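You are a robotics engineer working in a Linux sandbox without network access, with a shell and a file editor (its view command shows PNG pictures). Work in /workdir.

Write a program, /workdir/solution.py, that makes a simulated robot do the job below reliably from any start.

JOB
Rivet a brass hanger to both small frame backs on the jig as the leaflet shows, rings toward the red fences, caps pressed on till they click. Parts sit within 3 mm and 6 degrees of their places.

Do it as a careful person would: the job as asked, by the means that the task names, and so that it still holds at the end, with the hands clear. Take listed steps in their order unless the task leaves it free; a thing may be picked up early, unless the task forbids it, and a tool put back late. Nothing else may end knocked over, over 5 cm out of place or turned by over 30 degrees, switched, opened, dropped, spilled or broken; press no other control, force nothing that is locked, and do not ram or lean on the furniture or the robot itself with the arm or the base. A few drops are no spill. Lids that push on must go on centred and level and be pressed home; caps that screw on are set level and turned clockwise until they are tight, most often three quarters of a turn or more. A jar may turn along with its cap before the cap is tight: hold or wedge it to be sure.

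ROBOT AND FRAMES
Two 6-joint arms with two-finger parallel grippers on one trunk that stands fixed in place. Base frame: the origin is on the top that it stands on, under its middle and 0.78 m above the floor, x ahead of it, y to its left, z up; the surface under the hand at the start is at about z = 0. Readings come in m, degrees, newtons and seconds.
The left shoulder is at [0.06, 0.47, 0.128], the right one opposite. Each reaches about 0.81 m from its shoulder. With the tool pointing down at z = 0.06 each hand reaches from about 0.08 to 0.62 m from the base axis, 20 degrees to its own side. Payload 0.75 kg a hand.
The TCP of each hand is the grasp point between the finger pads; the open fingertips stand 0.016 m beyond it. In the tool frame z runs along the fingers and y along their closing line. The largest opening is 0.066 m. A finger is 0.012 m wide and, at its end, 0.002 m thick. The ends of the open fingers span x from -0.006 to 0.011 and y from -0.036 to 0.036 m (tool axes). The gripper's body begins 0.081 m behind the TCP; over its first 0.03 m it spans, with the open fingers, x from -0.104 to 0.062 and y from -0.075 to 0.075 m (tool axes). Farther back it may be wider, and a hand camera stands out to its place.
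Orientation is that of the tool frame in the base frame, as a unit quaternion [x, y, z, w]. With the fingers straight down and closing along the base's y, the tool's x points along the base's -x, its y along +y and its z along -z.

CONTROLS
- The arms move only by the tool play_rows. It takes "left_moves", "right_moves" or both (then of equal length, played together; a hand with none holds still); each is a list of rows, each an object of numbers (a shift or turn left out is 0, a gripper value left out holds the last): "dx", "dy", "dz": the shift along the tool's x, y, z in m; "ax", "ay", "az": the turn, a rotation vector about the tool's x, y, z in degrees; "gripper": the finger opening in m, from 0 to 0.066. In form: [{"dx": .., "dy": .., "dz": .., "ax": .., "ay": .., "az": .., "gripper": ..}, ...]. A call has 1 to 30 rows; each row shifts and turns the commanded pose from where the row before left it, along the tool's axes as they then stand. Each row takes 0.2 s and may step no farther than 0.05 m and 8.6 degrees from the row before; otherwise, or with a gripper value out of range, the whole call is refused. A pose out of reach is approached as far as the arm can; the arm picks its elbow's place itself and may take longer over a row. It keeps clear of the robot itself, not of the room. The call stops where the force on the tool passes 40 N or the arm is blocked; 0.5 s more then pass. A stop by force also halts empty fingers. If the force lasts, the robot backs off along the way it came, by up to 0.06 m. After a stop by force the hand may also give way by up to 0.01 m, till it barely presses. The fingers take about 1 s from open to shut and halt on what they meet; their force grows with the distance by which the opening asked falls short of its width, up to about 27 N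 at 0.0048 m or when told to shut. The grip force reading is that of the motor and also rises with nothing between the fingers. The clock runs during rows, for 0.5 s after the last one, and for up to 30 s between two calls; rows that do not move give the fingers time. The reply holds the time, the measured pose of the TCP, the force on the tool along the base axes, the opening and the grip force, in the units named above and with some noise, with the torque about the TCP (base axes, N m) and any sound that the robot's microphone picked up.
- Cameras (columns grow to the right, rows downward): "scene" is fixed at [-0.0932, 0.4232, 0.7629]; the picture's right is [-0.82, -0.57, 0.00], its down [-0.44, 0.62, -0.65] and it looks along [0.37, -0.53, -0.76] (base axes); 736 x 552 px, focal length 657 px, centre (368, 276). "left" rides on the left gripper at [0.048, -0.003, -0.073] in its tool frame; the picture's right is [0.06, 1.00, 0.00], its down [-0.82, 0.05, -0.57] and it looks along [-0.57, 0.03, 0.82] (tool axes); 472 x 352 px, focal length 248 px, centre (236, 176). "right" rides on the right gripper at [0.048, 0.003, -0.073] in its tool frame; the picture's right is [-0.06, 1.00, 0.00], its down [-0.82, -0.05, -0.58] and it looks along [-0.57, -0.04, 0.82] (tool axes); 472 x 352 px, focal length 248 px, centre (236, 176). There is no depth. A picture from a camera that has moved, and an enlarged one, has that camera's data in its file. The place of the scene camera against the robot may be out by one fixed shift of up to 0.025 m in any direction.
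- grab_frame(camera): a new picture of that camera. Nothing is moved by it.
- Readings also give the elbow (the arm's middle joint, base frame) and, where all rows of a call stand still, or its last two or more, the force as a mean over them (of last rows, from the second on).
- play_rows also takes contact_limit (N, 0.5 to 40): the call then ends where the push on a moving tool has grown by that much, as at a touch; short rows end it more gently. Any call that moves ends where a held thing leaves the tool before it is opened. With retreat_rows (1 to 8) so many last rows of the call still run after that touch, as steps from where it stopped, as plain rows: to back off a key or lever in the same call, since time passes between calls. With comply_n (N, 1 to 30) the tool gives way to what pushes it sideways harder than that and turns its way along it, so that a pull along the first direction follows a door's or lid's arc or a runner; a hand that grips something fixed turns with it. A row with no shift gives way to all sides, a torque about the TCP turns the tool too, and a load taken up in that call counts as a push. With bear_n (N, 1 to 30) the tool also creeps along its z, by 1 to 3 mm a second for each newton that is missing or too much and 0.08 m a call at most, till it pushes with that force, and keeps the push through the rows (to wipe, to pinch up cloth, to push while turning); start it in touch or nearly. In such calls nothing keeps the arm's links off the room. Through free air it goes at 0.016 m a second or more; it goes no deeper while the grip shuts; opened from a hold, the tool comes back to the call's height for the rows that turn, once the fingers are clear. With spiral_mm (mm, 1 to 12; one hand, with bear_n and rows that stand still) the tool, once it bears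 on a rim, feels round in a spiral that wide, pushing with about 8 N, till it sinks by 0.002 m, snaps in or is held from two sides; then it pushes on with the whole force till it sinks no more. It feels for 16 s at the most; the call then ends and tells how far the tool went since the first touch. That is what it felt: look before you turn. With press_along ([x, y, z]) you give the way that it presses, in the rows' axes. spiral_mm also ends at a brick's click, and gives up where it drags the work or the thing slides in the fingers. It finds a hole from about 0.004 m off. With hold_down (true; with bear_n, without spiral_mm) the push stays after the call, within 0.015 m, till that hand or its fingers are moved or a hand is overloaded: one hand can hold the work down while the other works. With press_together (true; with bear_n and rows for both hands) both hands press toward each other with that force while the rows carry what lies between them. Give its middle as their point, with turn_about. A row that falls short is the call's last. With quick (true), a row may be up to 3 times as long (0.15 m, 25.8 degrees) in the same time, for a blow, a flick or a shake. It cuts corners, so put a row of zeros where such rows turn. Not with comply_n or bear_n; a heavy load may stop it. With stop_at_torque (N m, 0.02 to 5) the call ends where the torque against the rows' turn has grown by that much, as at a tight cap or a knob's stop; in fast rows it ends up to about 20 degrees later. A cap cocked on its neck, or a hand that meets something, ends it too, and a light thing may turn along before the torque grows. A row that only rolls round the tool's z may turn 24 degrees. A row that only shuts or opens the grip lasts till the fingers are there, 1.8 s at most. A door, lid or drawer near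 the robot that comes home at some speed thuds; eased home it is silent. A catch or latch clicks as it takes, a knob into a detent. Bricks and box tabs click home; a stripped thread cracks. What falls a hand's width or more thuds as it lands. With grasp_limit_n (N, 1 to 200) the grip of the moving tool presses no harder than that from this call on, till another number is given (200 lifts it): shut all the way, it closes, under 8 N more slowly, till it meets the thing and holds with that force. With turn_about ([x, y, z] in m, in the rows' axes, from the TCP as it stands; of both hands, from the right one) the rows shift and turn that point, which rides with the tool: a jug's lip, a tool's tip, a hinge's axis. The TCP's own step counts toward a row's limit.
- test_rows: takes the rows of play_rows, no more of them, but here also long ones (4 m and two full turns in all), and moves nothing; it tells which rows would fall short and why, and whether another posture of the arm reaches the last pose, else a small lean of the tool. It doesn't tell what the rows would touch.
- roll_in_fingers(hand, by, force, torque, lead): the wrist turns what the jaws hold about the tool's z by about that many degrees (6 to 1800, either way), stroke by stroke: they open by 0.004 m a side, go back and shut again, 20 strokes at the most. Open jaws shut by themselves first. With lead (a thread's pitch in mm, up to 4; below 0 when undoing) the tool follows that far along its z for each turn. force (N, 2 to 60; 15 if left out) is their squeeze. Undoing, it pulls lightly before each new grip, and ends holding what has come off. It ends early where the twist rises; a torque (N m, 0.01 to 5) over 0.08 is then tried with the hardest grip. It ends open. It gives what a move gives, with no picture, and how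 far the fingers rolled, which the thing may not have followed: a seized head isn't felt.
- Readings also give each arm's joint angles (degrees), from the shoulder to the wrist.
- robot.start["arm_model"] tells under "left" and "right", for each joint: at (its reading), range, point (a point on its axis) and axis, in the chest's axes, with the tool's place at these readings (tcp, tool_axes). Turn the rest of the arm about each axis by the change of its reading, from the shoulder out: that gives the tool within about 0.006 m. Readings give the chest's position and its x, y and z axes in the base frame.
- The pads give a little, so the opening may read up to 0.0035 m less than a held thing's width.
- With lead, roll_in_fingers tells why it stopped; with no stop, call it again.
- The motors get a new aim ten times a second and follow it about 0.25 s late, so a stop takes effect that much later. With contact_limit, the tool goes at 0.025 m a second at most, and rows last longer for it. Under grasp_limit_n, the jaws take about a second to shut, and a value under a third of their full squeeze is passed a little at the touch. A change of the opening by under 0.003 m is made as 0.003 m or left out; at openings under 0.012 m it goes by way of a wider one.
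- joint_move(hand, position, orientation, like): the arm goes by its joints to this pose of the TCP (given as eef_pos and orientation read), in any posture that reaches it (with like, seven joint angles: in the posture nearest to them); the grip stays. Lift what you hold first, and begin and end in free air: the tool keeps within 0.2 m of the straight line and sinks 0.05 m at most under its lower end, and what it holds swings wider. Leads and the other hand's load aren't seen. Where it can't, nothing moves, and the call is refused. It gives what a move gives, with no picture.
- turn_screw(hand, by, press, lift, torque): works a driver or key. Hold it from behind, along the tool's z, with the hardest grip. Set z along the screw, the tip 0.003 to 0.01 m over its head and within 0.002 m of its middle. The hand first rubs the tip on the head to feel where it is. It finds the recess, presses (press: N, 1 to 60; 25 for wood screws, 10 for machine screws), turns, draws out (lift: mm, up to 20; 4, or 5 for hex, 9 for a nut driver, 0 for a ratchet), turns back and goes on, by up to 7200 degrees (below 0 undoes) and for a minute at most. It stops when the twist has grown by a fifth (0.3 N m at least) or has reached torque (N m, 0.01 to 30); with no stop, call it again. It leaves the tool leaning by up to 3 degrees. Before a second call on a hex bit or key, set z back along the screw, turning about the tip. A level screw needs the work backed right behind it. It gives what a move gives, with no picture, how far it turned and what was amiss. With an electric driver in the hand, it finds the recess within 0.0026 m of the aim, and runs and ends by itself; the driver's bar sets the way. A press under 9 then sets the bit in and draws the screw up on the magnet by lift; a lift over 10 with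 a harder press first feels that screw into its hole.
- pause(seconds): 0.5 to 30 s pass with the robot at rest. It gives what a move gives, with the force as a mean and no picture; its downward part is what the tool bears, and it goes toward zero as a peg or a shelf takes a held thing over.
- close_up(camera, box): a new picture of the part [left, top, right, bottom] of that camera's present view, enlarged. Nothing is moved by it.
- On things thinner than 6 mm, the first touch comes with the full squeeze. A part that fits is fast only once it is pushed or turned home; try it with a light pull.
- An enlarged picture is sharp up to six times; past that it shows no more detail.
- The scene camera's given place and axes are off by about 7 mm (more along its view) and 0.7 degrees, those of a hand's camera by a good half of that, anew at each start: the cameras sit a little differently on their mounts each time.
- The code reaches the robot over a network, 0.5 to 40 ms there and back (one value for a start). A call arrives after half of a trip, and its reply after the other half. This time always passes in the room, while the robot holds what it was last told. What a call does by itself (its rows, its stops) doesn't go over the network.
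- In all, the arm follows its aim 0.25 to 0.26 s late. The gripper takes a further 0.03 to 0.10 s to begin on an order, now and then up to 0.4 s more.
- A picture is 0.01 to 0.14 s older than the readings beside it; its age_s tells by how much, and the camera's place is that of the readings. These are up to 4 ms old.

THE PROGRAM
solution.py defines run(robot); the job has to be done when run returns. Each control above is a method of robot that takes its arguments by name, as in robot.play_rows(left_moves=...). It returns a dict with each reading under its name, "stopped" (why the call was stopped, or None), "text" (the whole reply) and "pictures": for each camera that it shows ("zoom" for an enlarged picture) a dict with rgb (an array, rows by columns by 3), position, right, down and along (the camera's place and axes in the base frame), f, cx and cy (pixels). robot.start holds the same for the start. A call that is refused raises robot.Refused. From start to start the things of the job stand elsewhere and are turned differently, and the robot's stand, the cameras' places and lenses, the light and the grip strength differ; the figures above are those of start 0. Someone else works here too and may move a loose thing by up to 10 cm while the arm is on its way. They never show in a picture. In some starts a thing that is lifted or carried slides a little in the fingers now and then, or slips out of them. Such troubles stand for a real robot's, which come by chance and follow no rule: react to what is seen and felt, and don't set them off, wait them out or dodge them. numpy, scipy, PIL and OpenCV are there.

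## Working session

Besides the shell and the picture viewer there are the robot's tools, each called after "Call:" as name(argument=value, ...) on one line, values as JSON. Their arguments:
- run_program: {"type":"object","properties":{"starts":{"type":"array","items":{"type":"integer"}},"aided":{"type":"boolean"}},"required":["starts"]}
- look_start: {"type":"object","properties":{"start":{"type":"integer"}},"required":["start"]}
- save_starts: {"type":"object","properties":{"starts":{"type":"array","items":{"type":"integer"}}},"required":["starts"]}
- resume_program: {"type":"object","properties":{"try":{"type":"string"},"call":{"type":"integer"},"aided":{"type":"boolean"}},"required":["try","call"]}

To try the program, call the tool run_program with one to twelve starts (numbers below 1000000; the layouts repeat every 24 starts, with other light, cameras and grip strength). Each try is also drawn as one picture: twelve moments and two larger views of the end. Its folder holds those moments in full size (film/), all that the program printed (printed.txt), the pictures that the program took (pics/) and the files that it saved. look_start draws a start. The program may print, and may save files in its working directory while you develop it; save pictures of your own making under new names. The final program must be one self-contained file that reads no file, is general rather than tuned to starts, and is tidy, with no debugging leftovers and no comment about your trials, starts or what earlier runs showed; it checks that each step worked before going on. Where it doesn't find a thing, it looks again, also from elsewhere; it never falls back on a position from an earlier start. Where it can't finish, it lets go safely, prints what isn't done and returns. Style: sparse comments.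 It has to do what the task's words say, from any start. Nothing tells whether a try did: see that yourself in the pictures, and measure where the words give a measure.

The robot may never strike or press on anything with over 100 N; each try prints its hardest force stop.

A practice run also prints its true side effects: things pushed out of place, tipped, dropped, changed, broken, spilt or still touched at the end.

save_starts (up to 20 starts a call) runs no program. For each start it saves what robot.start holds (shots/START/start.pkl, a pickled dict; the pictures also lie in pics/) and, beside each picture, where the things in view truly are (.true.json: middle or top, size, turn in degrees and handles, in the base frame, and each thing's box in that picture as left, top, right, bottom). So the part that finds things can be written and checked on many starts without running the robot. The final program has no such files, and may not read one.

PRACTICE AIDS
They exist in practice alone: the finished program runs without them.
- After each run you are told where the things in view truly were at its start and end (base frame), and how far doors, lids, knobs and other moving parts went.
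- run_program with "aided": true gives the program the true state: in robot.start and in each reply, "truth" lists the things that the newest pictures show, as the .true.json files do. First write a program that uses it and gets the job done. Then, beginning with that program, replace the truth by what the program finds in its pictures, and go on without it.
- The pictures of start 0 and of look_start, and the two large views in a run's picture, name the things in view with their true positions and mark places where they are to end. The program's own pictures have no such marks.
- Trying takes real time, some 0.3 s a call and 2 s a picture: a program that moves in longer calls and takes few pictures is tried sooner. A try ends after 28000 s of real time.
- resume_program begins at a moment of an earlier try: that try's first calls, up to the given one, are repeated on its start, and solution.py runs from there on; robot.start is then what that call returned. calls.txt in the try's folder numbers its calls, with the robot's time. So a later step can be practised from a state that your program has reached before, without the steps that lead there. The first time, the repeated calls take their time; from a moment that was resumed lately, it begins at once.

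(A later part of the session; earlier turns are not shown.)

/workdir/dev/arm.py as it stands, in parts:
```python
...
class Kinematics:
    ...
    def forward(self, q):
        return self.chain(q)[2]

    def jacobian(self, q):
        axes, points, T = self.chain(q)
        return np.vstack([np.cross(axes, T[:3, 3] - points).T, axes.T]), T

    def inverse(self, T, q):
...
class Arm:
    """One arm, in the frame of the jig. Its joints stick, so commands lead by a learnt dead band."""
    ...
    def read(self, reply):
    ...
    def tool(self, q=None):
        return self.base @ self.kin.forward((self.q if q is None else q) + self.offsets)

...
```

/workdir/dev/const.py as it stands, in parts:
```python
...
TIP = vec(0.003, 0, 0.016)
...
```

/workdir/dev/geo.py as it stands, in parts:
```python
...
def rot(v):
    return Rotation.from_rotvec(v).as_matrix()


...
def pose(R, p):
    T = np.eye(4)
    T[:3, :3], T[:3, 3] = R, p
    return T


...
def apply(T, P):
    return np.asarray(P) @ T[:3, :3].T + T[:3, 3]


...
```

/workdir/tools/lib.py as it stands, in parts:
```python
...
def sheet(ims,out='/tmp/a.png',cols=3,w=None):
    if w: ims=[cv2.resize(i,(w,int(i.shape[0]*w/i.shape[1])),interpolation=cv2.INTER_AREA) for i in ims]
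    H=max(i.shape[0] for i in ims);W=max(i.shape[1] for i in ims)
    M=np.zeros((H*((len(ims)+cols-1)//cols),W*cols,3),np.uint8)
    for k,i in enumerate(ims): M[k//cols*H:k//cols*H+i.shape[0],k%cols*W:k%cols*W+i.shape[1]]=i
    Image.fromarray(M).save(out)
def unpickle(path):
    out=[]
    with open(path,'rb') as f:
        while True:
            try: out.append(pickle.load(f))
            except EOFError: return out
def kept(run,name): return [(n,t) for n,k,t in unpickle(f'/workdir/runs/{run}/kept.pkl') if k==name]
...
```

View /tmp/a.png

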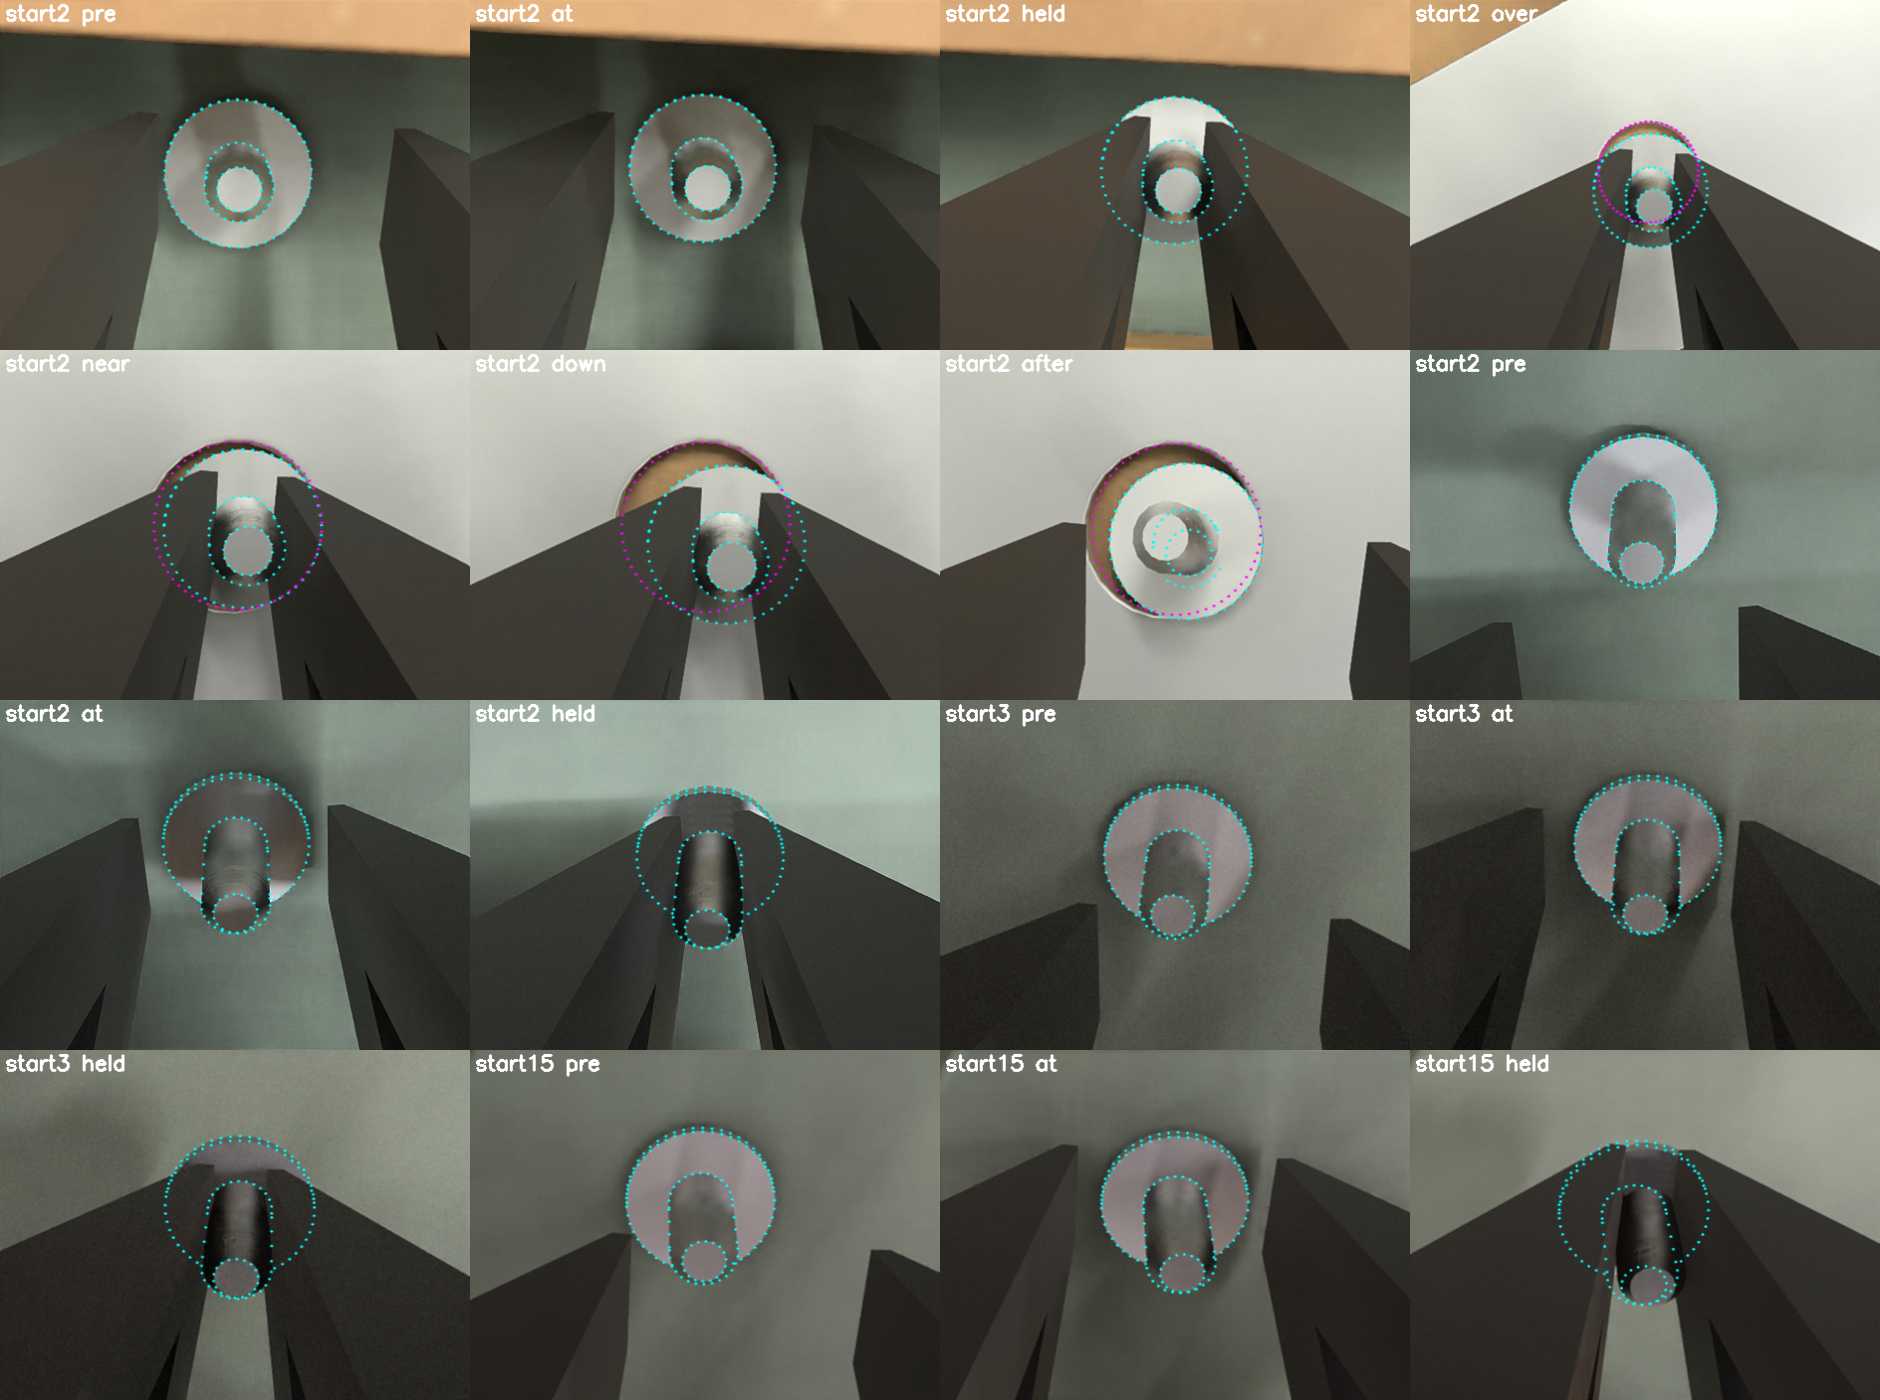

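```bash
cd /workdir; cat > /tmp/j.py <<'E'
import os; os.environ['MODS']='geo const arm'
exec(open('/workdir/tools/lib.py').read())
run,side,a,b=sys.argv[1],sys.argv[2],int(sys.argv[3]),int(sys.argv[4])
R=unpickle(f'/workdir/runs/{run}/record.pkl')
class Rb: start=R[0]
arm=Arm(Rb,side)
L={n:t for n,t in kept(run,'learn')}
for n in range(1,b+1):
    name,k,rep=R[n]
    if f'{side}_eef_pos' not in rep: continue
    q0,P0=arm.q,apply(arm.tool(),TIP); arm.read(rep)
    if n>=a and f'{side}_moves' in k:
        rows=k[f'{side}_moves']
        print(n,len(rows),'dq',np.degrees(arm.q-q0),'dP',(apply(arm.tool(),TIP)-P0)*1e3,'F',arm.force,rep['stopped'] or '')
        if n in L: print('     miss',np.degrees(L[n][2]-L[n][3]),'way',L[n][4],'band',np.degrees(L[n][5]))
print(np.degrees(arm.q))
E
python3 /tmp/j.py 015_start2 left 46 66
```

```text
46 5 dq [ 0.06  0.24  2.05  0.44 -3.25  0.39] dP [ -1.37  -1.79 -13.94] F [ 0.49 -0.62  2.37] 
     miss [ 0.12  0.05  0.18 -0.01 -0.13  0.16] way [ 1.  1.  1.  1. -1.  1.] band [0.09 0.41 0.21 0.09 0.1  0.11]
47 8 dq [ 0.1   0.86  0.1  -0.02 -0.02  0.32] dP [-1.59  1.42 -7.3 ] F [ 5.26 -9.16 -1.56] 
     miss [ 0.02 -0.81  0.08  0.02 -0.12 -0.16] way [ 1. -1.  1. -1. -1. -1.] band [0.1  0.41 0.21 0.09 0.1  0.11]
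48 8 dq [ 0.07 -1.13  0.79  0.15 -0.64 -0.23] dP [-0.8  -0.84  5.17] F [  5.25 -10.01  -1.86] 
     miss [-0.05  0.32 -0.71 -0.13  0.53  0.07] way [ 1. -1.  1. -1. -1. -1.] band [0.1  0.77 0.21 0.09 0.1  0.14]
49 8 dq [-0.01  0.35 -0.89  0.06  0.78  0.29] dP [ 0.33 -1.05  1.44] F [ 4.86 -8.92 -1.61] 
     miss [-0.04 -0.04  0.17 -0.2  -0.26 -0.22] way [ 1. -1.  1. -1. -1. -1.] band [0.1  0.71 0.2  0.1  0.1  0.13]
50 8 dq [-0.02 -0.1   0.32 -0.18 -0.17 -0.11] dP [ 0.34  1.12 -0.49] F [ 4.25 -8.41 -1.45] 
     miss [-0.03  0.07 -0.15 -0.02 -0.09 -0.12] way [ 1. -1.  1. -1. -1. -1.] band [0.09 0.71 0.21 0.11 0.1  0.15]
51 6 dq [ 0.01  0.11  0.48 -0.25 -0.97  0.04] dP [ 1.11 -0.33 -3.74] F [ 0.32 -0.43  2.45] 
     miss [-0.04  0.24 -0.35  0.23  0.32 -0.07] way [-1.  1.  1. -1. -1. -1.] band [0.09 0.71 0.2  0.11 0.1  0.15]
53 3 dq [-0.01  0.13  0.    0.07  0.09 -0.1 ] dP [-0.44  0.44 -0.97] F [-1.52  2.5   1.85] 
54 6 dq [-0.01 -2.12 -1.89 -0.    4.09 -0.81] dP [-0.71  1.42 29.02] F [ 0.82 -1.35 -3.5 ] 
     miss [ 0.    0.17 -0.53 -0.01  0.22  0.1 ] way [ 0. -1. -1. -1.  1. -1.] band [0.1  0.76 0.2  0.11 0.1  0.15]
56 16 dq [  5.17  16.28 -36.44  -7.3   14.12 -29.14] dP [ 16.54 -80.4   31.22] F [  6.4  -14.69   0.32] 
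     miss [-0.06 -0.37  0.02  0.11  0.13  0.2 ] way [ 1. -1.  1.  1. -1.  1.] band [0.1  0.74 0.39 0.11 0.14 0.15]
58 6 dq [-0.04 -0.5   4.98  0.42 -4.55  1.52] dP [  0.58  -1.02 -21.25] F [  6.67 -16.24   0.34] 
     miss [-0.02 -0.18  0.53  0.08 -0.29  0.19] way [-1. -1.  1.  1. -1.  1.] band [0.1  0.74 0.39 0.11 0.14 0.15]
59 8 dq [-0.07  0.05  0.09  0.1   0.22  0.56] dP [-0.28  1.27 -0.78] F [  6.64 -15.79  -0.21] 
     miss [ 0.05 -0.22  0.44 -0.02 -0.51 -0.37] way [ 1. -1.  1. -1. -1.  1.] band [0.11 0.74 0.39 0.11 0.14 0.15]
60 8 dq [ 0.04 -0.18  0.43 -0.09 -0.56 -0.34] dP [ 0.38 -0.78 -0.52] F [  6.92 -15.96  -0.34] 
     miss [ 0.   -0.04  0.01  0.07  0.05 -0.03] way [ 1. -1.  1. -1. -1.  1.] band [0.11 0.74 0.39 0.11 0.15 0.15]
62 6 dq [-0.01 -0.04  0.05  0.08 -0.55  0.07] dP [ 0.66 -1.78 -0.33] F [ 2.81 -6.68 -0.41] 
64 3 dq [ 0.02 -0.   -0.02  0.01  0.03 -0.  ] dP [-0.21 -0.07  0.09] F [ 1.05 -2.34 -0.83] 
65 8 dq [ 0.01  0.68 -7.64 -0.5   6.17 -1.64] dP [ 0.25 -0.7  32.66] F [-4.76 11.9  -1.99] 
     miss [-0.02  0.43 -0.26 -0.01  0.34 -0.35] way [ 0.  1. -1. -1.  1. -1.] band [0.11 0.74 0.39 0.11 0.15 0.15]
[ 67.02  55.02  27.38 -16.58 107.77 -56.25]
```

```bash
cd /workdir; cat > /tmp/j2.py <<'E'
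import os; os.environ['MODS']='geo const arm'
exec(open('/workdir/tools/lib.py').read())
run,side,a,b=sys.argv[1],sys.argv[2],int(sys.argv[3]),int(sys.argv[4])
R=unpickle(f'/workdir/runs/{run}/record.pkl')
class Rb: start=R[0]
arm=Arm(Rb,side)
T=arm.kin.forward(arm.q); qa=arm.q
for n in range(1,b+1):
    name,k,rep=R[n]
    if f'{side}_eef_pos' not in rep: continue
    q0=arm.q; arm.read(rep); qa0=qa
    if f'{side}_moves' in k:
        for r in k[f'{side}_moves']:
            T=T@pose(rot(np.radians([r.get(x,0) for x in('ax','ay','az')])),[r.get(x,0) for x in('dx','dy','dz')])
        qa=arm.kin.inverse(T,arm.q)
        if qa is None: qa=qa0
        J,_=arm.kin.jacobian(arm.q)
        tau=J.T@np.r_[arm.force,rep[f'{side}_moment']]
        if n>=a: print(n,'dcmd',np.degrees(qa-qa0),'dq',np.degrees(arm.q-q0),'cmd-q',np.degrees(qa-arm.q),'tau',tau)
E
python3 /tmp/j2.py 015_start2 left 40 66; grep -n "^\(57\|58\|59\|60\|61\|62\|63\) " runs/015_start2/calls.txt | cut -c1-200;  head -5 runs/015_start2/calls.txt | cut -c1-200
```

```text
40 dcmd [   3.4   -30.47   56.48    2.44  -51.01 -105.66] dq [   3.12  -29.45   56.01    2.68  -50.73 -105.61] cmd-q [ 0.02 -0.76  0.29  0.37 -0.27 -0.41] tau [-0.64  0.46 -1.9   0.1  -1.34 -0.01]
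41 dcmd [-0.  0. -0.  0.  0.  0.] dq [ 0.01 -0.01  0.    0.    0.01  0.  ] cmd-q [ 0.01 -0.75  0.29  0.37 -0.27 -0.42] tau [-0.48  0.45 -1.83  0.13 -1.25 -0.03]
43 dcmd [-36.87 -41.05  24.74 -28.26  41.91  67.94] dq [-37.45 -42.    25.05 -27.08  41.57  66.64] cmd-q [ 0.59  0.21 -0.02 -0.81  0.07  0.88] tau [ 0.05 -0.05 -1.42  0.12 -0.9  -0.02]
44 dcmd [ 45.57  69.82 -53.1   -9.68   2.99 -43.36] dq [ 46.11  69.88 -53.91 -10.77   3.59 -42.61] cmd-q [ 0.06  0.15  0.79  0.28 -0.53  0.13] tau [-0.15 -0.34  0.39 -0.03  0.63 -0.03]
46 dcmd [ 0.18  0.32  2.18  0.43 -3.38  0.54] dq [ 0.06  0.24  2.05  0.44 -3.25  0.39] cmd-q [ 0.18  0.22  0.93  0.27 -0.65  0.28] tau [-0.04 -1.03 -0.61 -0.15  0.14 -0.01]
47 dcmd [ 0.07 -0.8   0.12 -0.18 -0.08 -0.11] dq [ 0.1   0.86  0.1  -0.02 -0.02  0.32] cmd-q [ 0.15 -1.44  0.95  0.11 -0.72 -0.15] tau [ 0.14 -0.16 -2.5  -0.08 -1.96  0.02]
48 dcmd [ 0.01 -0.76  0.05  0.01 -0.06 -0.11] dq [ 0.07 -1.13  0.79  0.15 -0.64 -0.23] cmd-q [ 0.09 -1.08  0.21 -0.03 -0.14 -0.03] tau [ 0.4  -0.06 -2.65 -0.02 -2.15 -0.04]
49 dcmd [-0.02  0.18 -0.34 -0.07  0.25  0.04] dq [-0.01  0.35 -0.89  0.06  0.78  0.29] cmd-q [ 0.07 -1.25  0.75 -0.16 -0.67 -0.29] tau [ 0.21 -0.03 -2.33  0.03 -1.88  0.01]
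50 dcmd [-0.02 -0.02  0.08 -0.1  -0.12 -0.11] dq [-0.02 -0.1   0.32 -0.18 -0.17 -0.11] cmd-q [ 0.07 -1.16  0.51 -0.08 -0.62 -0.29] tau [ 0.35 -0.04 -2.17  0.02 -1.73  0.02]
51 dcmd [-0.2   1.75  0.18 -0.01 -0.59  0.04] dq [ 0.01  0.11  0.48 -0.25 -0.97  0.04] cmd-q [-0.14  0.47  0.21  0.16 -0.24 -0.29] tau [-0.09 -1.06 -0.57 -0.    0.18  0.02]
53 dcmd [-0.  0. -0. -0.  0. -0.] dq [-0.01  0.13  0.    0.07  0.09 -0.1 ] cmd-q [-0.13  0.34  0.21  0.09 -0.32 -0.2 ] tau [ 0.   -0.74  0.26  0.09  0.51 -0.02]
54 dcmd [ 0.08 -3.45 -2.57 -0.06  4.39 -0.77] dq [-0.01 -2.12 -1.89 -0.    4.09 -0.81] cmd-q [-0.04 -0.99 -0.47  0.03 -0.02 -0.16] tau [ 0.01  1.42  0.29  0.12 -0.61  0.  ]
56 dcmd [  5.22  15.79 -35.51  -6.99  13.91 -28.6 ] dq [  5.17  16.28 -36.44  -7.3   14.12 -29.14] cmd-q [ 0.   -1.49  0.45  0.34 -0.23  0.39] tau [ 0.74 -0.62 -2.5  -0.08 -2.99  0.03]
58 dcmd [-0.26 -0.64  5.46  0.49 -4.83  1.69] dq [-0.04 -0.5   4.98  0.42 -4.55  1.52] cmd-q [-0.22 -1.64  0.94  0.42 -0.51  0.55] tau [ 0.99 -1.02 -3.13 -0.04 -3.24  0.04]
59 dcmd [ 0.19 -0.12  0.35 -0.16 -0.19  0.13] dq [-0.07  0.05  0.09  0.1   0.22  0.56] cmd-q [ 0.05 -1.8   1.19  0.16 -0.92  0.12] tau [ 0.94 -0.73 -2.94  0.08 -3.21 -0.03]
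60 dcmd [ 0.03 -0.11  0.22 -0.01 -0.26 -0.19] dq [ 0.04 -0.18  0.43 -0.09 -0.56 -0.34] cmd-q [ 0.03 -1.73  0.99  0.23 -0.62  0.26] tau [ 0.82 -0.7  -2.99  0.07 -3.28 -0.  ]
62 dcmd [-0.11  0.01  1.1   0.31 -1.05  0.3 ] dq [-0.01 -0.04  0.05  0.08 -0.55  0.07] cmd-q [-0.07 -1.68  2.04  0.46 -1.13  0.49] tau [ 0.45 -0.32 -1.35 -0.08 -1.56  0.02]
64 dcmd [-0. -0.  0.  0. -0.  0.] dq [ 0.02 -0.   -0.02  0.01  0.03 -0.  ] cmd-q [-0.09 -1.68  2.05  0.45 -1.15  0.49] tau [ 0.11  0.22 -0.33 -0.04 -0.61  0.04]
65 dcmd [-0.01  2.37 -9.36 -0.73  7.12 -2.41] dq [ 0.01  0.68 -7.64 -0.5   6.17 -1.64] cmd-q [-0.11  0.01  0.34  0.23 -0.2  -0.29] tau [-0.78  1.25  2.27  0.06  2.28 -0.03]
57:57 145.3 s close_up
58:58 147.2 s play_rows
59:59 149.4 s play_rows
60:60 151.5 s play_rows
61:61 151.5 s close_up
62:62 153.3 s play_rows
63:63 153.3 s close_up
1 3.5 s play_rows
2 5.5 s play_rows
3 5.5 s grab_frame
4 6.0 s grab_frame
5 8.4 s play_rows
```

```bash
cd /workdir; sed -i 's|tau=J.T@np.r_\[arm.force,rep\[f.{side}_moment.\]\]|ax,pt,_=arm.kin.chain(arm.q); tau=-np.cross(ax,pt[4]-pt)@arm.force; tau=np.r_[tau[:3],rep[f"{side}_moment"]]|' /tmp/j2.py; python3 /tmp/j2.py 015_start2 left 43 66;  python3 /tmp/j2.py 015_start2 right 66 77; ls runs/01[0-3]*/log.txt; python3 /tmp/j2.py 013_start0 right 1 30
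```

```text
43 dcmd [-36.87 -41.05  24.74 -28.26  41.91  67.94] dq [-37.45 -42.    25.05 -27.08  41.57  66.64] cmd-q [ 0.59  0.21 -0.02 -0.81  0.07  0.88] tau [-0.04 -0.85  0.52 -0.09 -0.05 -0.02]
44 dcmd [ 45.57  69.82 -53.1   -9.68   2.99 -43.36] dq [ 46.11  69.88 -53.91 -10.77   3.59 -42.61] cmd-q [ 0.06  0.15  0.79  0.28 -0.53  0.13] tau [0.09 0.96 0.24 0.12 0.1  0.01]
46 dcmd [ 0.18  0.32  2.18  0.43 -3.38  0.54] dq [ 0.06  0.24  2.05  0.44 -3.25  0.39] cmd-q [ 0.18  0.22  0.93  0.27 -0.65  0.28] tau [0.07 1.17 0.75 0.15 0.03 0.  ]
47 dcmd [ 0.07 -0.8   0.12 -0.18 -0.08 -0.11] dq [ 0.1   0.86  0.1  -0.02 -0.02  0.32] cmd-q [ 0.15 -1.44  0.95  0.11 -0.72 -0.15] tau [ 0.17 -1.77  0.57  0.11  0.09  0.05]
48 dcmd [ 0.01 -0.76  0.05  0.01 -0.06 -0.11] dq [ 0.07 -1.13  0.79  0.15 -0.64 -0.23] cmd-q [ 0.09 -1.08  0.21 -0.03 -0.14 -0.03] tau [-0.04 -2.06  0.53  0.09  0.08 -0.01]
49 dcmd [-0.02  0.18 -0.34 -0.07  0.25  0.04] dq [-0.01  0.35 -0.89  0.06  0.78  0.29] cmd-q [ 0.07 -1.25  0.75 -0.16 -0.67 -0.29] tau [ 0.05 -1.84  0.47  0.09  0.14  0.06]
50 dcmd [-0.02 -0.02  0.08 -0.1  -0.12 -0.11] dq [-0.02 -0.1   0.32 -0.18 -0.17 -0.11] cmd-q [ 0.07 -1.16  0.51 -0.08 -0.62 -0.29] tau [-0.11 -1.67  0.46  0.12  0.08  0.05]
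51 dcmd [-0.2   1.75  0.18 -0.01 -0.59  0.04] dq [ 0.01  0.11  0.48 -0.25 -0.97  0.04] cmd-q [-0.14  0.47  0.21  0.16 -0.24 -0.29] tau [0.04 1.24 0.75 0.08 0.13 0.07]
53 dcmd [-0.  0. -0. -0.  0. -0.] dq [-0.01  0.13  0.    0.07  0.09 -0.1 ] cmd-q [-0.13  0.34  0.21  0.09 -0.32 -0.2 ] tau [-0.09  1.24  0.25 -0.18  0.01 -0.02]
54 dcmd [ 0.08 -3.45 -2.57 -0.06  4.39 -0.77] dq [-0.01 -2.12 -1.89 -0.    4.09 -0.81] cmd-q [-0.04 -0.99 -0.47  0.03 -0.02 -0.16] tau [ 0.05 -2.03 -0.9  -0.11 -0.01  0.  ]
56 dcmd [  5.22  15.79 -35.51  -6.99  13.91 -28.6 ] dq [  5.17  16.28 -36.44  -7.3   14.12 -29.14] cmd-q [ 0.   -1.49  0.45  0.34 -0.23  0.39] tau [ 0.1  -2.25 -0.37  0.16 -0.05  0.04]
58 dcmd [-0.26 -0.64  5.46  0.49 -4.83  1.69] dq [-0.04 -0.5   4.98  0.42 -4.55  1.52] cmd-q [-0.22 -1.64  0.94  0.42 -0.51  0.55] tau [-0.12 -2.1   0.01  0.18  0.    0.07]
59 dcmd [ 0.19 -0.12  0.35 -0.16 -0.19  0.13] dq [-0.07  0.05  0.09  0.1   0.22  0.56] cmd-q [ 0.05 -1.8   1.19  0.16 -0.92  0.12] tau [-0.04 -2.35 -0.14  0.12  0.1   0.02]
60 dcmd [ 0.03 -0.11  0.22 -0.01 -0.26 -0.19] dq [ 0.04 -0.18  0.43 -0.09 -0.56 -0.34] cmd-q [ 0.03 -1.73  0.99  0.23 -0.62  0.26] tau [ 0.08 -2.45 -0.16  0.1   0.11  0.05]
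62 dcmd [-0.11  0.01  1.1   0.31 -1.05  0.3 ] dq [-0.01 -0.04  0.05  0.08 -0.55  0.07] cmd-q [-0.07 -1.68  2.04  0.46 -1.13  0.49] tau [-0.01 -1.18 -0.15 -0.06 -0.15 -0.04]
64 dcmd [-0. -0.  0.  0. -0.  0.] dq [ 0.02 -0.   -0.02  0.01  0.03 -0.  ] cmd-q [-0.09 -1.68  2.05  0.45 -1.15  0.49] tau [ 0.03 -0.81 -0.26 -0.04 -0.1   0.  ]
65 dcmd [-0.01  2.37 -9.36 -0.73  7.12 -2.41] dq [ 0.01  0.68 -7.64 -0.5   6.17 -1.64] cmd-q [-0.11  0.01  0.34  0.23 -0.2  -0.29] tau [ 0.15  0.94 -0.08 -0.18  0.02 -0.06]
68 dcmd [ 46.39  23.56  13.68  -0.4  -35.41  46.83] dq [ 47.02  23.69  12.31  -1.27 -34.75  47.64] cmd-q [ 0.1   0.47  0.41 -0.02 -0.01  0.11] tau [-0.04  0.75  0.83 -0.12  0.13 -0.03]
70 dcmd [ 0.71  2.23  2.39  0.55 -5.3   0.02] dq [ 0.82  2.17  2.56  0.51 -5.44  0.37] cmd-q [-0.01  0.53  0.24  0.03  0.13 -0.25] tau [-0.03  0.66  0.95 -0.15  0.07 -0.01]
71 dcmd [-0.24  0.04 -0.11 -0.27  0.1  -0.23] dq [-0.4   0.32 -0.07 -0.2  -0.25 -0.77] cmd-q [ 0.15  0.26  0.2  -0.04  0.48  0.29] tau [ 0.12  0.5   0.21  0.13 -0.04 -0.04]
72 dcmd [ 0.05 -0.13 -0.05  0.03  0.21  0.22] dq [-0.05 -0.38 -0.01  0.13  0.19  0.2 ] cmd-q [ 0.25  0.51  0.16 -0.15  0.5   0.3 ] tau [ 0.04  0.79  0.8  -0.17  0.1  -0.06]
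73 dcmd [ 0.06  0.64  0.28 -0.05 -0.8   0.11] dq [-0.03  0.67  0.42 -0.07 -1.03  0.02] cmd-q [ 0.34  0.47  0.02 -0.13  0.73  0.39] tau [ 0.08  0.72  0.83  0.02  0.04 -0.01]
75 dcmd [-0.  0. -0.  0.  0. -0.] dq [-0.01  0.23 -0.01 -0.03  0.11  0.  ] cmd-q [ 0.35  0.25  0.03 -0.11  0.62  0.38] tau [-0.03  0.39  0.18 -0.06  0.09  0.  ]
76 dcmd [-0.05 -4.93 -3.02  0.17  6.86 -0.33] dq [ 0.17 -4.41 -2.21 -0.08  6.74  0.01] cmd-q [ 0.12 -0.27 -0.77  0.15  0.74  0.04] tau [ 0.06 -1.39 -1.08  0.17 -0.05  0.02]
runs/010_start0/log.txt
runs/011_start0/log.txt
runs/012_start0/log.txt
runs/013_start0/log.txt
2 dcmd [ -1.99 -12.96  46.03   0.01 -34.09  -1.79] dq [ -2.01 -12.64  46.09   0.1  -34.23  -1.81] cmd-q [ 0.02 -0.32 -0.06 -0.09  0.14  0.03] tau [-0.28 -0.8  -0.18  0.01 -0.03  0.02]
3 dcmd [ 0.05 -0.15 -0.33 -0.09  0.27  0.06] dq [ 0.01 -0.3  -0.31 -0.13  0.43  0.03] cmd-q [ 0.06 -0.17 -0.09 -0.05 -0.01  0.06] tau [-0.42 -0.68  0.16 -0.04  0.04 -0.02]
4 dcmd [ 0.02  0.06 -0.02  0.02 -0.09  0.02] dq [ 0.01 -0.1   0.02  0.   -0.18 -0.1 ] cmd-q [ 0.07 -0.   -0.12 -0.03  0.08  0.18] tau [ 0.06 -0.3   0.58 -0.19  0.11  0.  ]
5 dcmd [ 0.01  0.08 -0.02  0.02  0.01  0.06] dq [-0.05 -0.03  0.01  0.01  0.26 -0.13] cmd-q [ 0.13  0.12 -0.15 -0.02 -0.17  0.37] tau [ 0.32  0.03 -0.28  0.01  0.02  0.01]
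6 dcmd [ 0.03  0.1  -0.03  0.01 -0.11  0.12] dq [ 0.05 -0.01  0.05  0.   -0.55  0.56] cmd-q [ 0.12  0.23 -0.23 -0.01  0.27 -0.07] tau [ 0.13 -0.37 -0.12  0.03 -0.12 -0.01]
7 dcmd [-0.02  0.02  0.39 -0.02 -0.68  0.16] dq [-0.02  0.27  0.15  0.06 -0.41  0.03] cmd-q [ 0.12 -0.02  0.   -0.09  0.    0.06] tau [-0.06 -0.05 -0.24  0.1  -0.17  0.01]
8 dcmd [ 0.21 -0.13 -0.11  0.03  0.71 -0.11] dq [ 0.33 -0.18 -0.03  0.06  0.74  0.04] cmd-q [-0.    0.03 -0.08 -0.12 -0.02 -0.1 ] tau [ 0.41 -0.32  0.12 -0.14  0.08 -0.01]
9 dcmd [-0.05  0.    0.01 -0.05 -0.04 -0.1 ] dq [-0.02  0.09 -0.08  0.01 -0.05  0.05] cmd-q [-0.04 -0.06  0.01 -0.19 -0.01 -0.24] tau [-0.06  0.32 -0.54  0.08 -0.16  0.02]
10 dcmd [-0.04 -0.04  0.04 -0.05 -0.01 -0.11] dq [-0.12 -0.06 -0.03 -0.23  0.08 -0.08] cmd-q [ 0.05 -0.05  0.08 -0.01 -0.1  -0.28] tau [ 0.38 -0.05 -0.34  0.13 -0.02  0.  ]
11 dcmd [ 0.02 -0.02  0.06  0.05 -0.05 -0.07] dq [ 0.03 -0.19  0.19  0.18 -0.11 -0.66] cmd-q [ 0.04  0.13 -0.05 -0.14 -0.03  0.31] tau [-0.35  0.45  0.07 -0.06  0.03  0.03]
12 dcmd [-0.01  0.1   0.36  0.03 -0.51 -0.27] dq [-0.04  0.18  0.36  0.1  -0.58 -0.19] cmd-q [ 0.07  0.05 -0.05 -0.21  0.03  0.23] tau [-0.34 -0.57 -0.47  0.05 -0.13  0.  ]
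13 dcmd [-0.09  0.02 -0.45 -0.06  0.56  0.4 ] dq [-0.16 -0.01 -0.34 -0.06  0.53  0.31] cmd-q [ 0.14  0.08 -0.15 -0.2   0.06  0.32] tau [-0.05 -0.11  0.64 -0.17  0.04  0.02]
14 dcmd [ 0.06  0.01 -0.06 -0.06  0.03  0.16] dq [ 0.18 -0.04 -0.07 -0.23  0.26  0.49] cmd-q [ 0.02  0.13 -0.14 -0.03 -0.17 -0.01] tau [-0.39  0.07 -0.87  0.12 -0.14  0.02]
15 dcmd [-0.03  0.03 -0.03  0.06 -0.09 -0.1 ] dq [-0.04  0.15 -0.12  0.16 -0.2  -0.2 ] cmd-q [ 0.03  0.01 -0.05 -0.13 -0.06  0.09] tau [-0.21 -0.22 -0.45  0.08 -0.14  0.02]
16 dcmd [-0.01 -0.04  0.03 -0.02  0.   -0.  ] dq [-0.06 -0.1   0.08 -0.19 -0.12 -0.  ] cmd-q [ 0.08  0.08 -0.09  0.04  0.05  0.09] tau [-0.11  0.23 -0.8   0.14 -0.06  0.03]
17 dcmd [-0.02  0.17  0.33 -0.08 -0.57  0.  ] dq [ 0.02  0.35  0.02  0.1  -0.31 -0.01] cmd-q [ 0.04 -0.1   0.21 -0.14 -0.21  0.1 ] tau [ 0.03 -0.23 -0.14  0.02 -0.09  0.  ]
18 dcmd [-0.09 -0.24 -0.23  0.15  0.57 -0.13] dq [-0.18 -0.03 -0.28  0.12  0.31 -0.1 ] cmd-q [ 0.13 -0.31  0.26 -0.11  0.05  0.07] tau [-0.07 -0.53  1.18 -0.18  0.08  0.01]
19 dcmd [ 0.04 -0.14  0.1  -0.03  0.07 -0.01] dq [ 0.12 -0.22  0.49 -0.11  0.09  0.18] cmd-q [ 0.04 -0.23 -0.13 -0.03  0.02 -0.13] tau [-0.32 -0.64 -0.01 -0.07 -0.04  0.05]
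20 dcmd [-0.03 -0.03 -0.13  0.02  0.03 -0.1 ] dq [-0.08 -0.09 -0.46  0.13  0.3  -0.59] cmd-q [ 0.09 -0.17  0.21 -0.13 -0.25  0.36] tau [-0.05 -0.14 -0.5   0.07 -0.16  0.03]
21 dcmd [ 0.01  0.01  0.09 -0.04 -0.11  0.18] dq [ 0.06 -0.09  0.14 -0.2  -0.09  0.75] cmd-q [ 0.04 -0.07  0.16  0.03 -0.28 -0.21] tau [-0.03  0.08 -0.4   0.2  -0.07 -0.01]
22 dcmd [ 0.02  0.12  0.3  -0.06 -0.42  0.2 ] dq [ 0.03  0.16  0.26 -0.12 -0.48  0.19] cmd-q [ 0.03 -0.1   0.19  0.08 -0.22 -0.2 ] tau [ 0.17 -0.31  0.17 -0.01  0.04  0.01]
23 dcmd [ 0.05 -0.14  0.08  0.12  0.09 -0.28] dq [ 0.03 -0.01 -0.03  0.29 -0.01 -0.78] cmd-q [ 0.05 -0.24  0.31 -0.09 -0.11  0.3 ] tau [ 0.21 -0.78  0.11 -0.13  0.03 -0.02]
24 dcmd [-0.   -0.06  0.07 -0.03  0.04  0.17] dq [-0.01 -0.04  0.41  0.02  0.09  0.59] cmd-q [ 0.06 -0.26 -0.03 -0.15 -0.16 -0.11] tau [-0.15 -0.7  -0.77  0.08 -0.17 -0.02]
25 dcmd [-0.   -0.04 -0.12 -0.04 -0.   -0.13] dq [ 0.03 -0.02 -0.28 -0.03  0.   -0.15] cmd-q [ 0.03 -0.28  0.13 -0.15 -0.17 -0.1 ] tau [-0.04 -0.26  0.57 -0.08  0.01  0.03]
26 dcmd [-0.01 -0.03  0.01 -0.02 -0.   -0.06] dq [-0.04 -0.22  0.03 -0.18 -0.03 -0.04] cmd-q [ 0.06 -0.09  0.11  0.01 -0.14 -0.12] tau [ 0.01  0.02 -0.06  0.11 -0.06 -0.02]
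27 dcmd [-0.01  0.1   0.33 -0.08 -0.52  0.05] dq [ 0.01  0.18  0.1   0.1  -0.29 -0.38] cmd-q [ 0.04 -0.17  0.34 -0.16 -0.37  0.31] tau [ 0.07 -0.18 -0.64  0.1  -0.12  0.03]
28 dcmd [ 0.01  0.79 -0.28  0.05  0.46 -0.09] dq [-0.25  0.08 -0.46  0.14  0.27 -0.35] cmd-q [ 0.3   0.55  0.51 -0.25 -0.19  0.58] tau [ 0.01  1.07  0.88 -0.08  0.14  0.01]
29 dcmd [ 0.07  0.03  0.02 -0.05  0.08  0.29] dq [ 0.05  0.01  0.23  0.07 -0.14  0.49] cmd-q [ 0.33  0.56  0.31 -0.37  0.03  0.38] tau [ 0.09  1.02  0.89 -0.1   0.15  0.  ]
30 dcmd [ 0.04  0.02 -0.08 -0.08  0.14  0.02] dq [ 0.21 -0.05 -0.05 -0.07  0.31  0.  ] cmd-q [ 0.15  0.63  0.27 -0.37 -0.14  0.39] tau [ 0.18  0.83  0.71 -0.13  0.13  0.02]
```

```bash
cd /workdir; ls runs/015_start21/pics runs/015_start21/film | head -70 | tr '\n' ' '; python3 - <<'E'
exec(open('/workdir/tools/lib.py').read())
import glob
fs=sorted(glob.glob('runs/015_start21/pics/*right.png'))
ims=[np.array(Image.open(f).convert('RGB')) for f in fs[5:9]]
f=sorted(glob.glob('runs/015_start21/film/*.png'))[-1]; print(f)
im=np.array(Image.open(f).convert('RGB'))
sheet([cv2.resize(i,None,fx=2,fy=2,interpolation=cv2.INTER_CUBIC) for i in ims],cols=2)
E
```

```text
runs/015_start21/film: 00_0s.png 01_14s.png 02_21s.png 03_39s.png 04_53s.png 05_60s.png 06_75s.png 07_85s.png 08_97s.png 09_117s.png 10_128s.png 11_143s.png  runs/015_start21/pics: 000_left.json 000_left.png 000_right.json 000_right.png 000_scene.json 000_scene.png 004_right.json 004_right.png 005_right.json 005_right.png 007_right.json 007_right.png 010_right.json 010_right.png 014_right.json 014_right.png 017_right.json 017_right.png 019_right.json 019_right.png 025_right.json 025_right.png 031_right.json 031_right.png 035_right.json 035_right.png 039_left.json 039_left.png 042_left.json 042_left.png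 046_left.json 046_left.png 049_left.json 049_left.png 051_left.json 051_left.png 054_left.json 054_left.png 058_left.json 058_left.png 062_zoom.json 062_zoom.png 069_zoom.json 069_zoom.png 072_zoom.json 072_zoom.png runs/015_start21/film/11_143s.png
```

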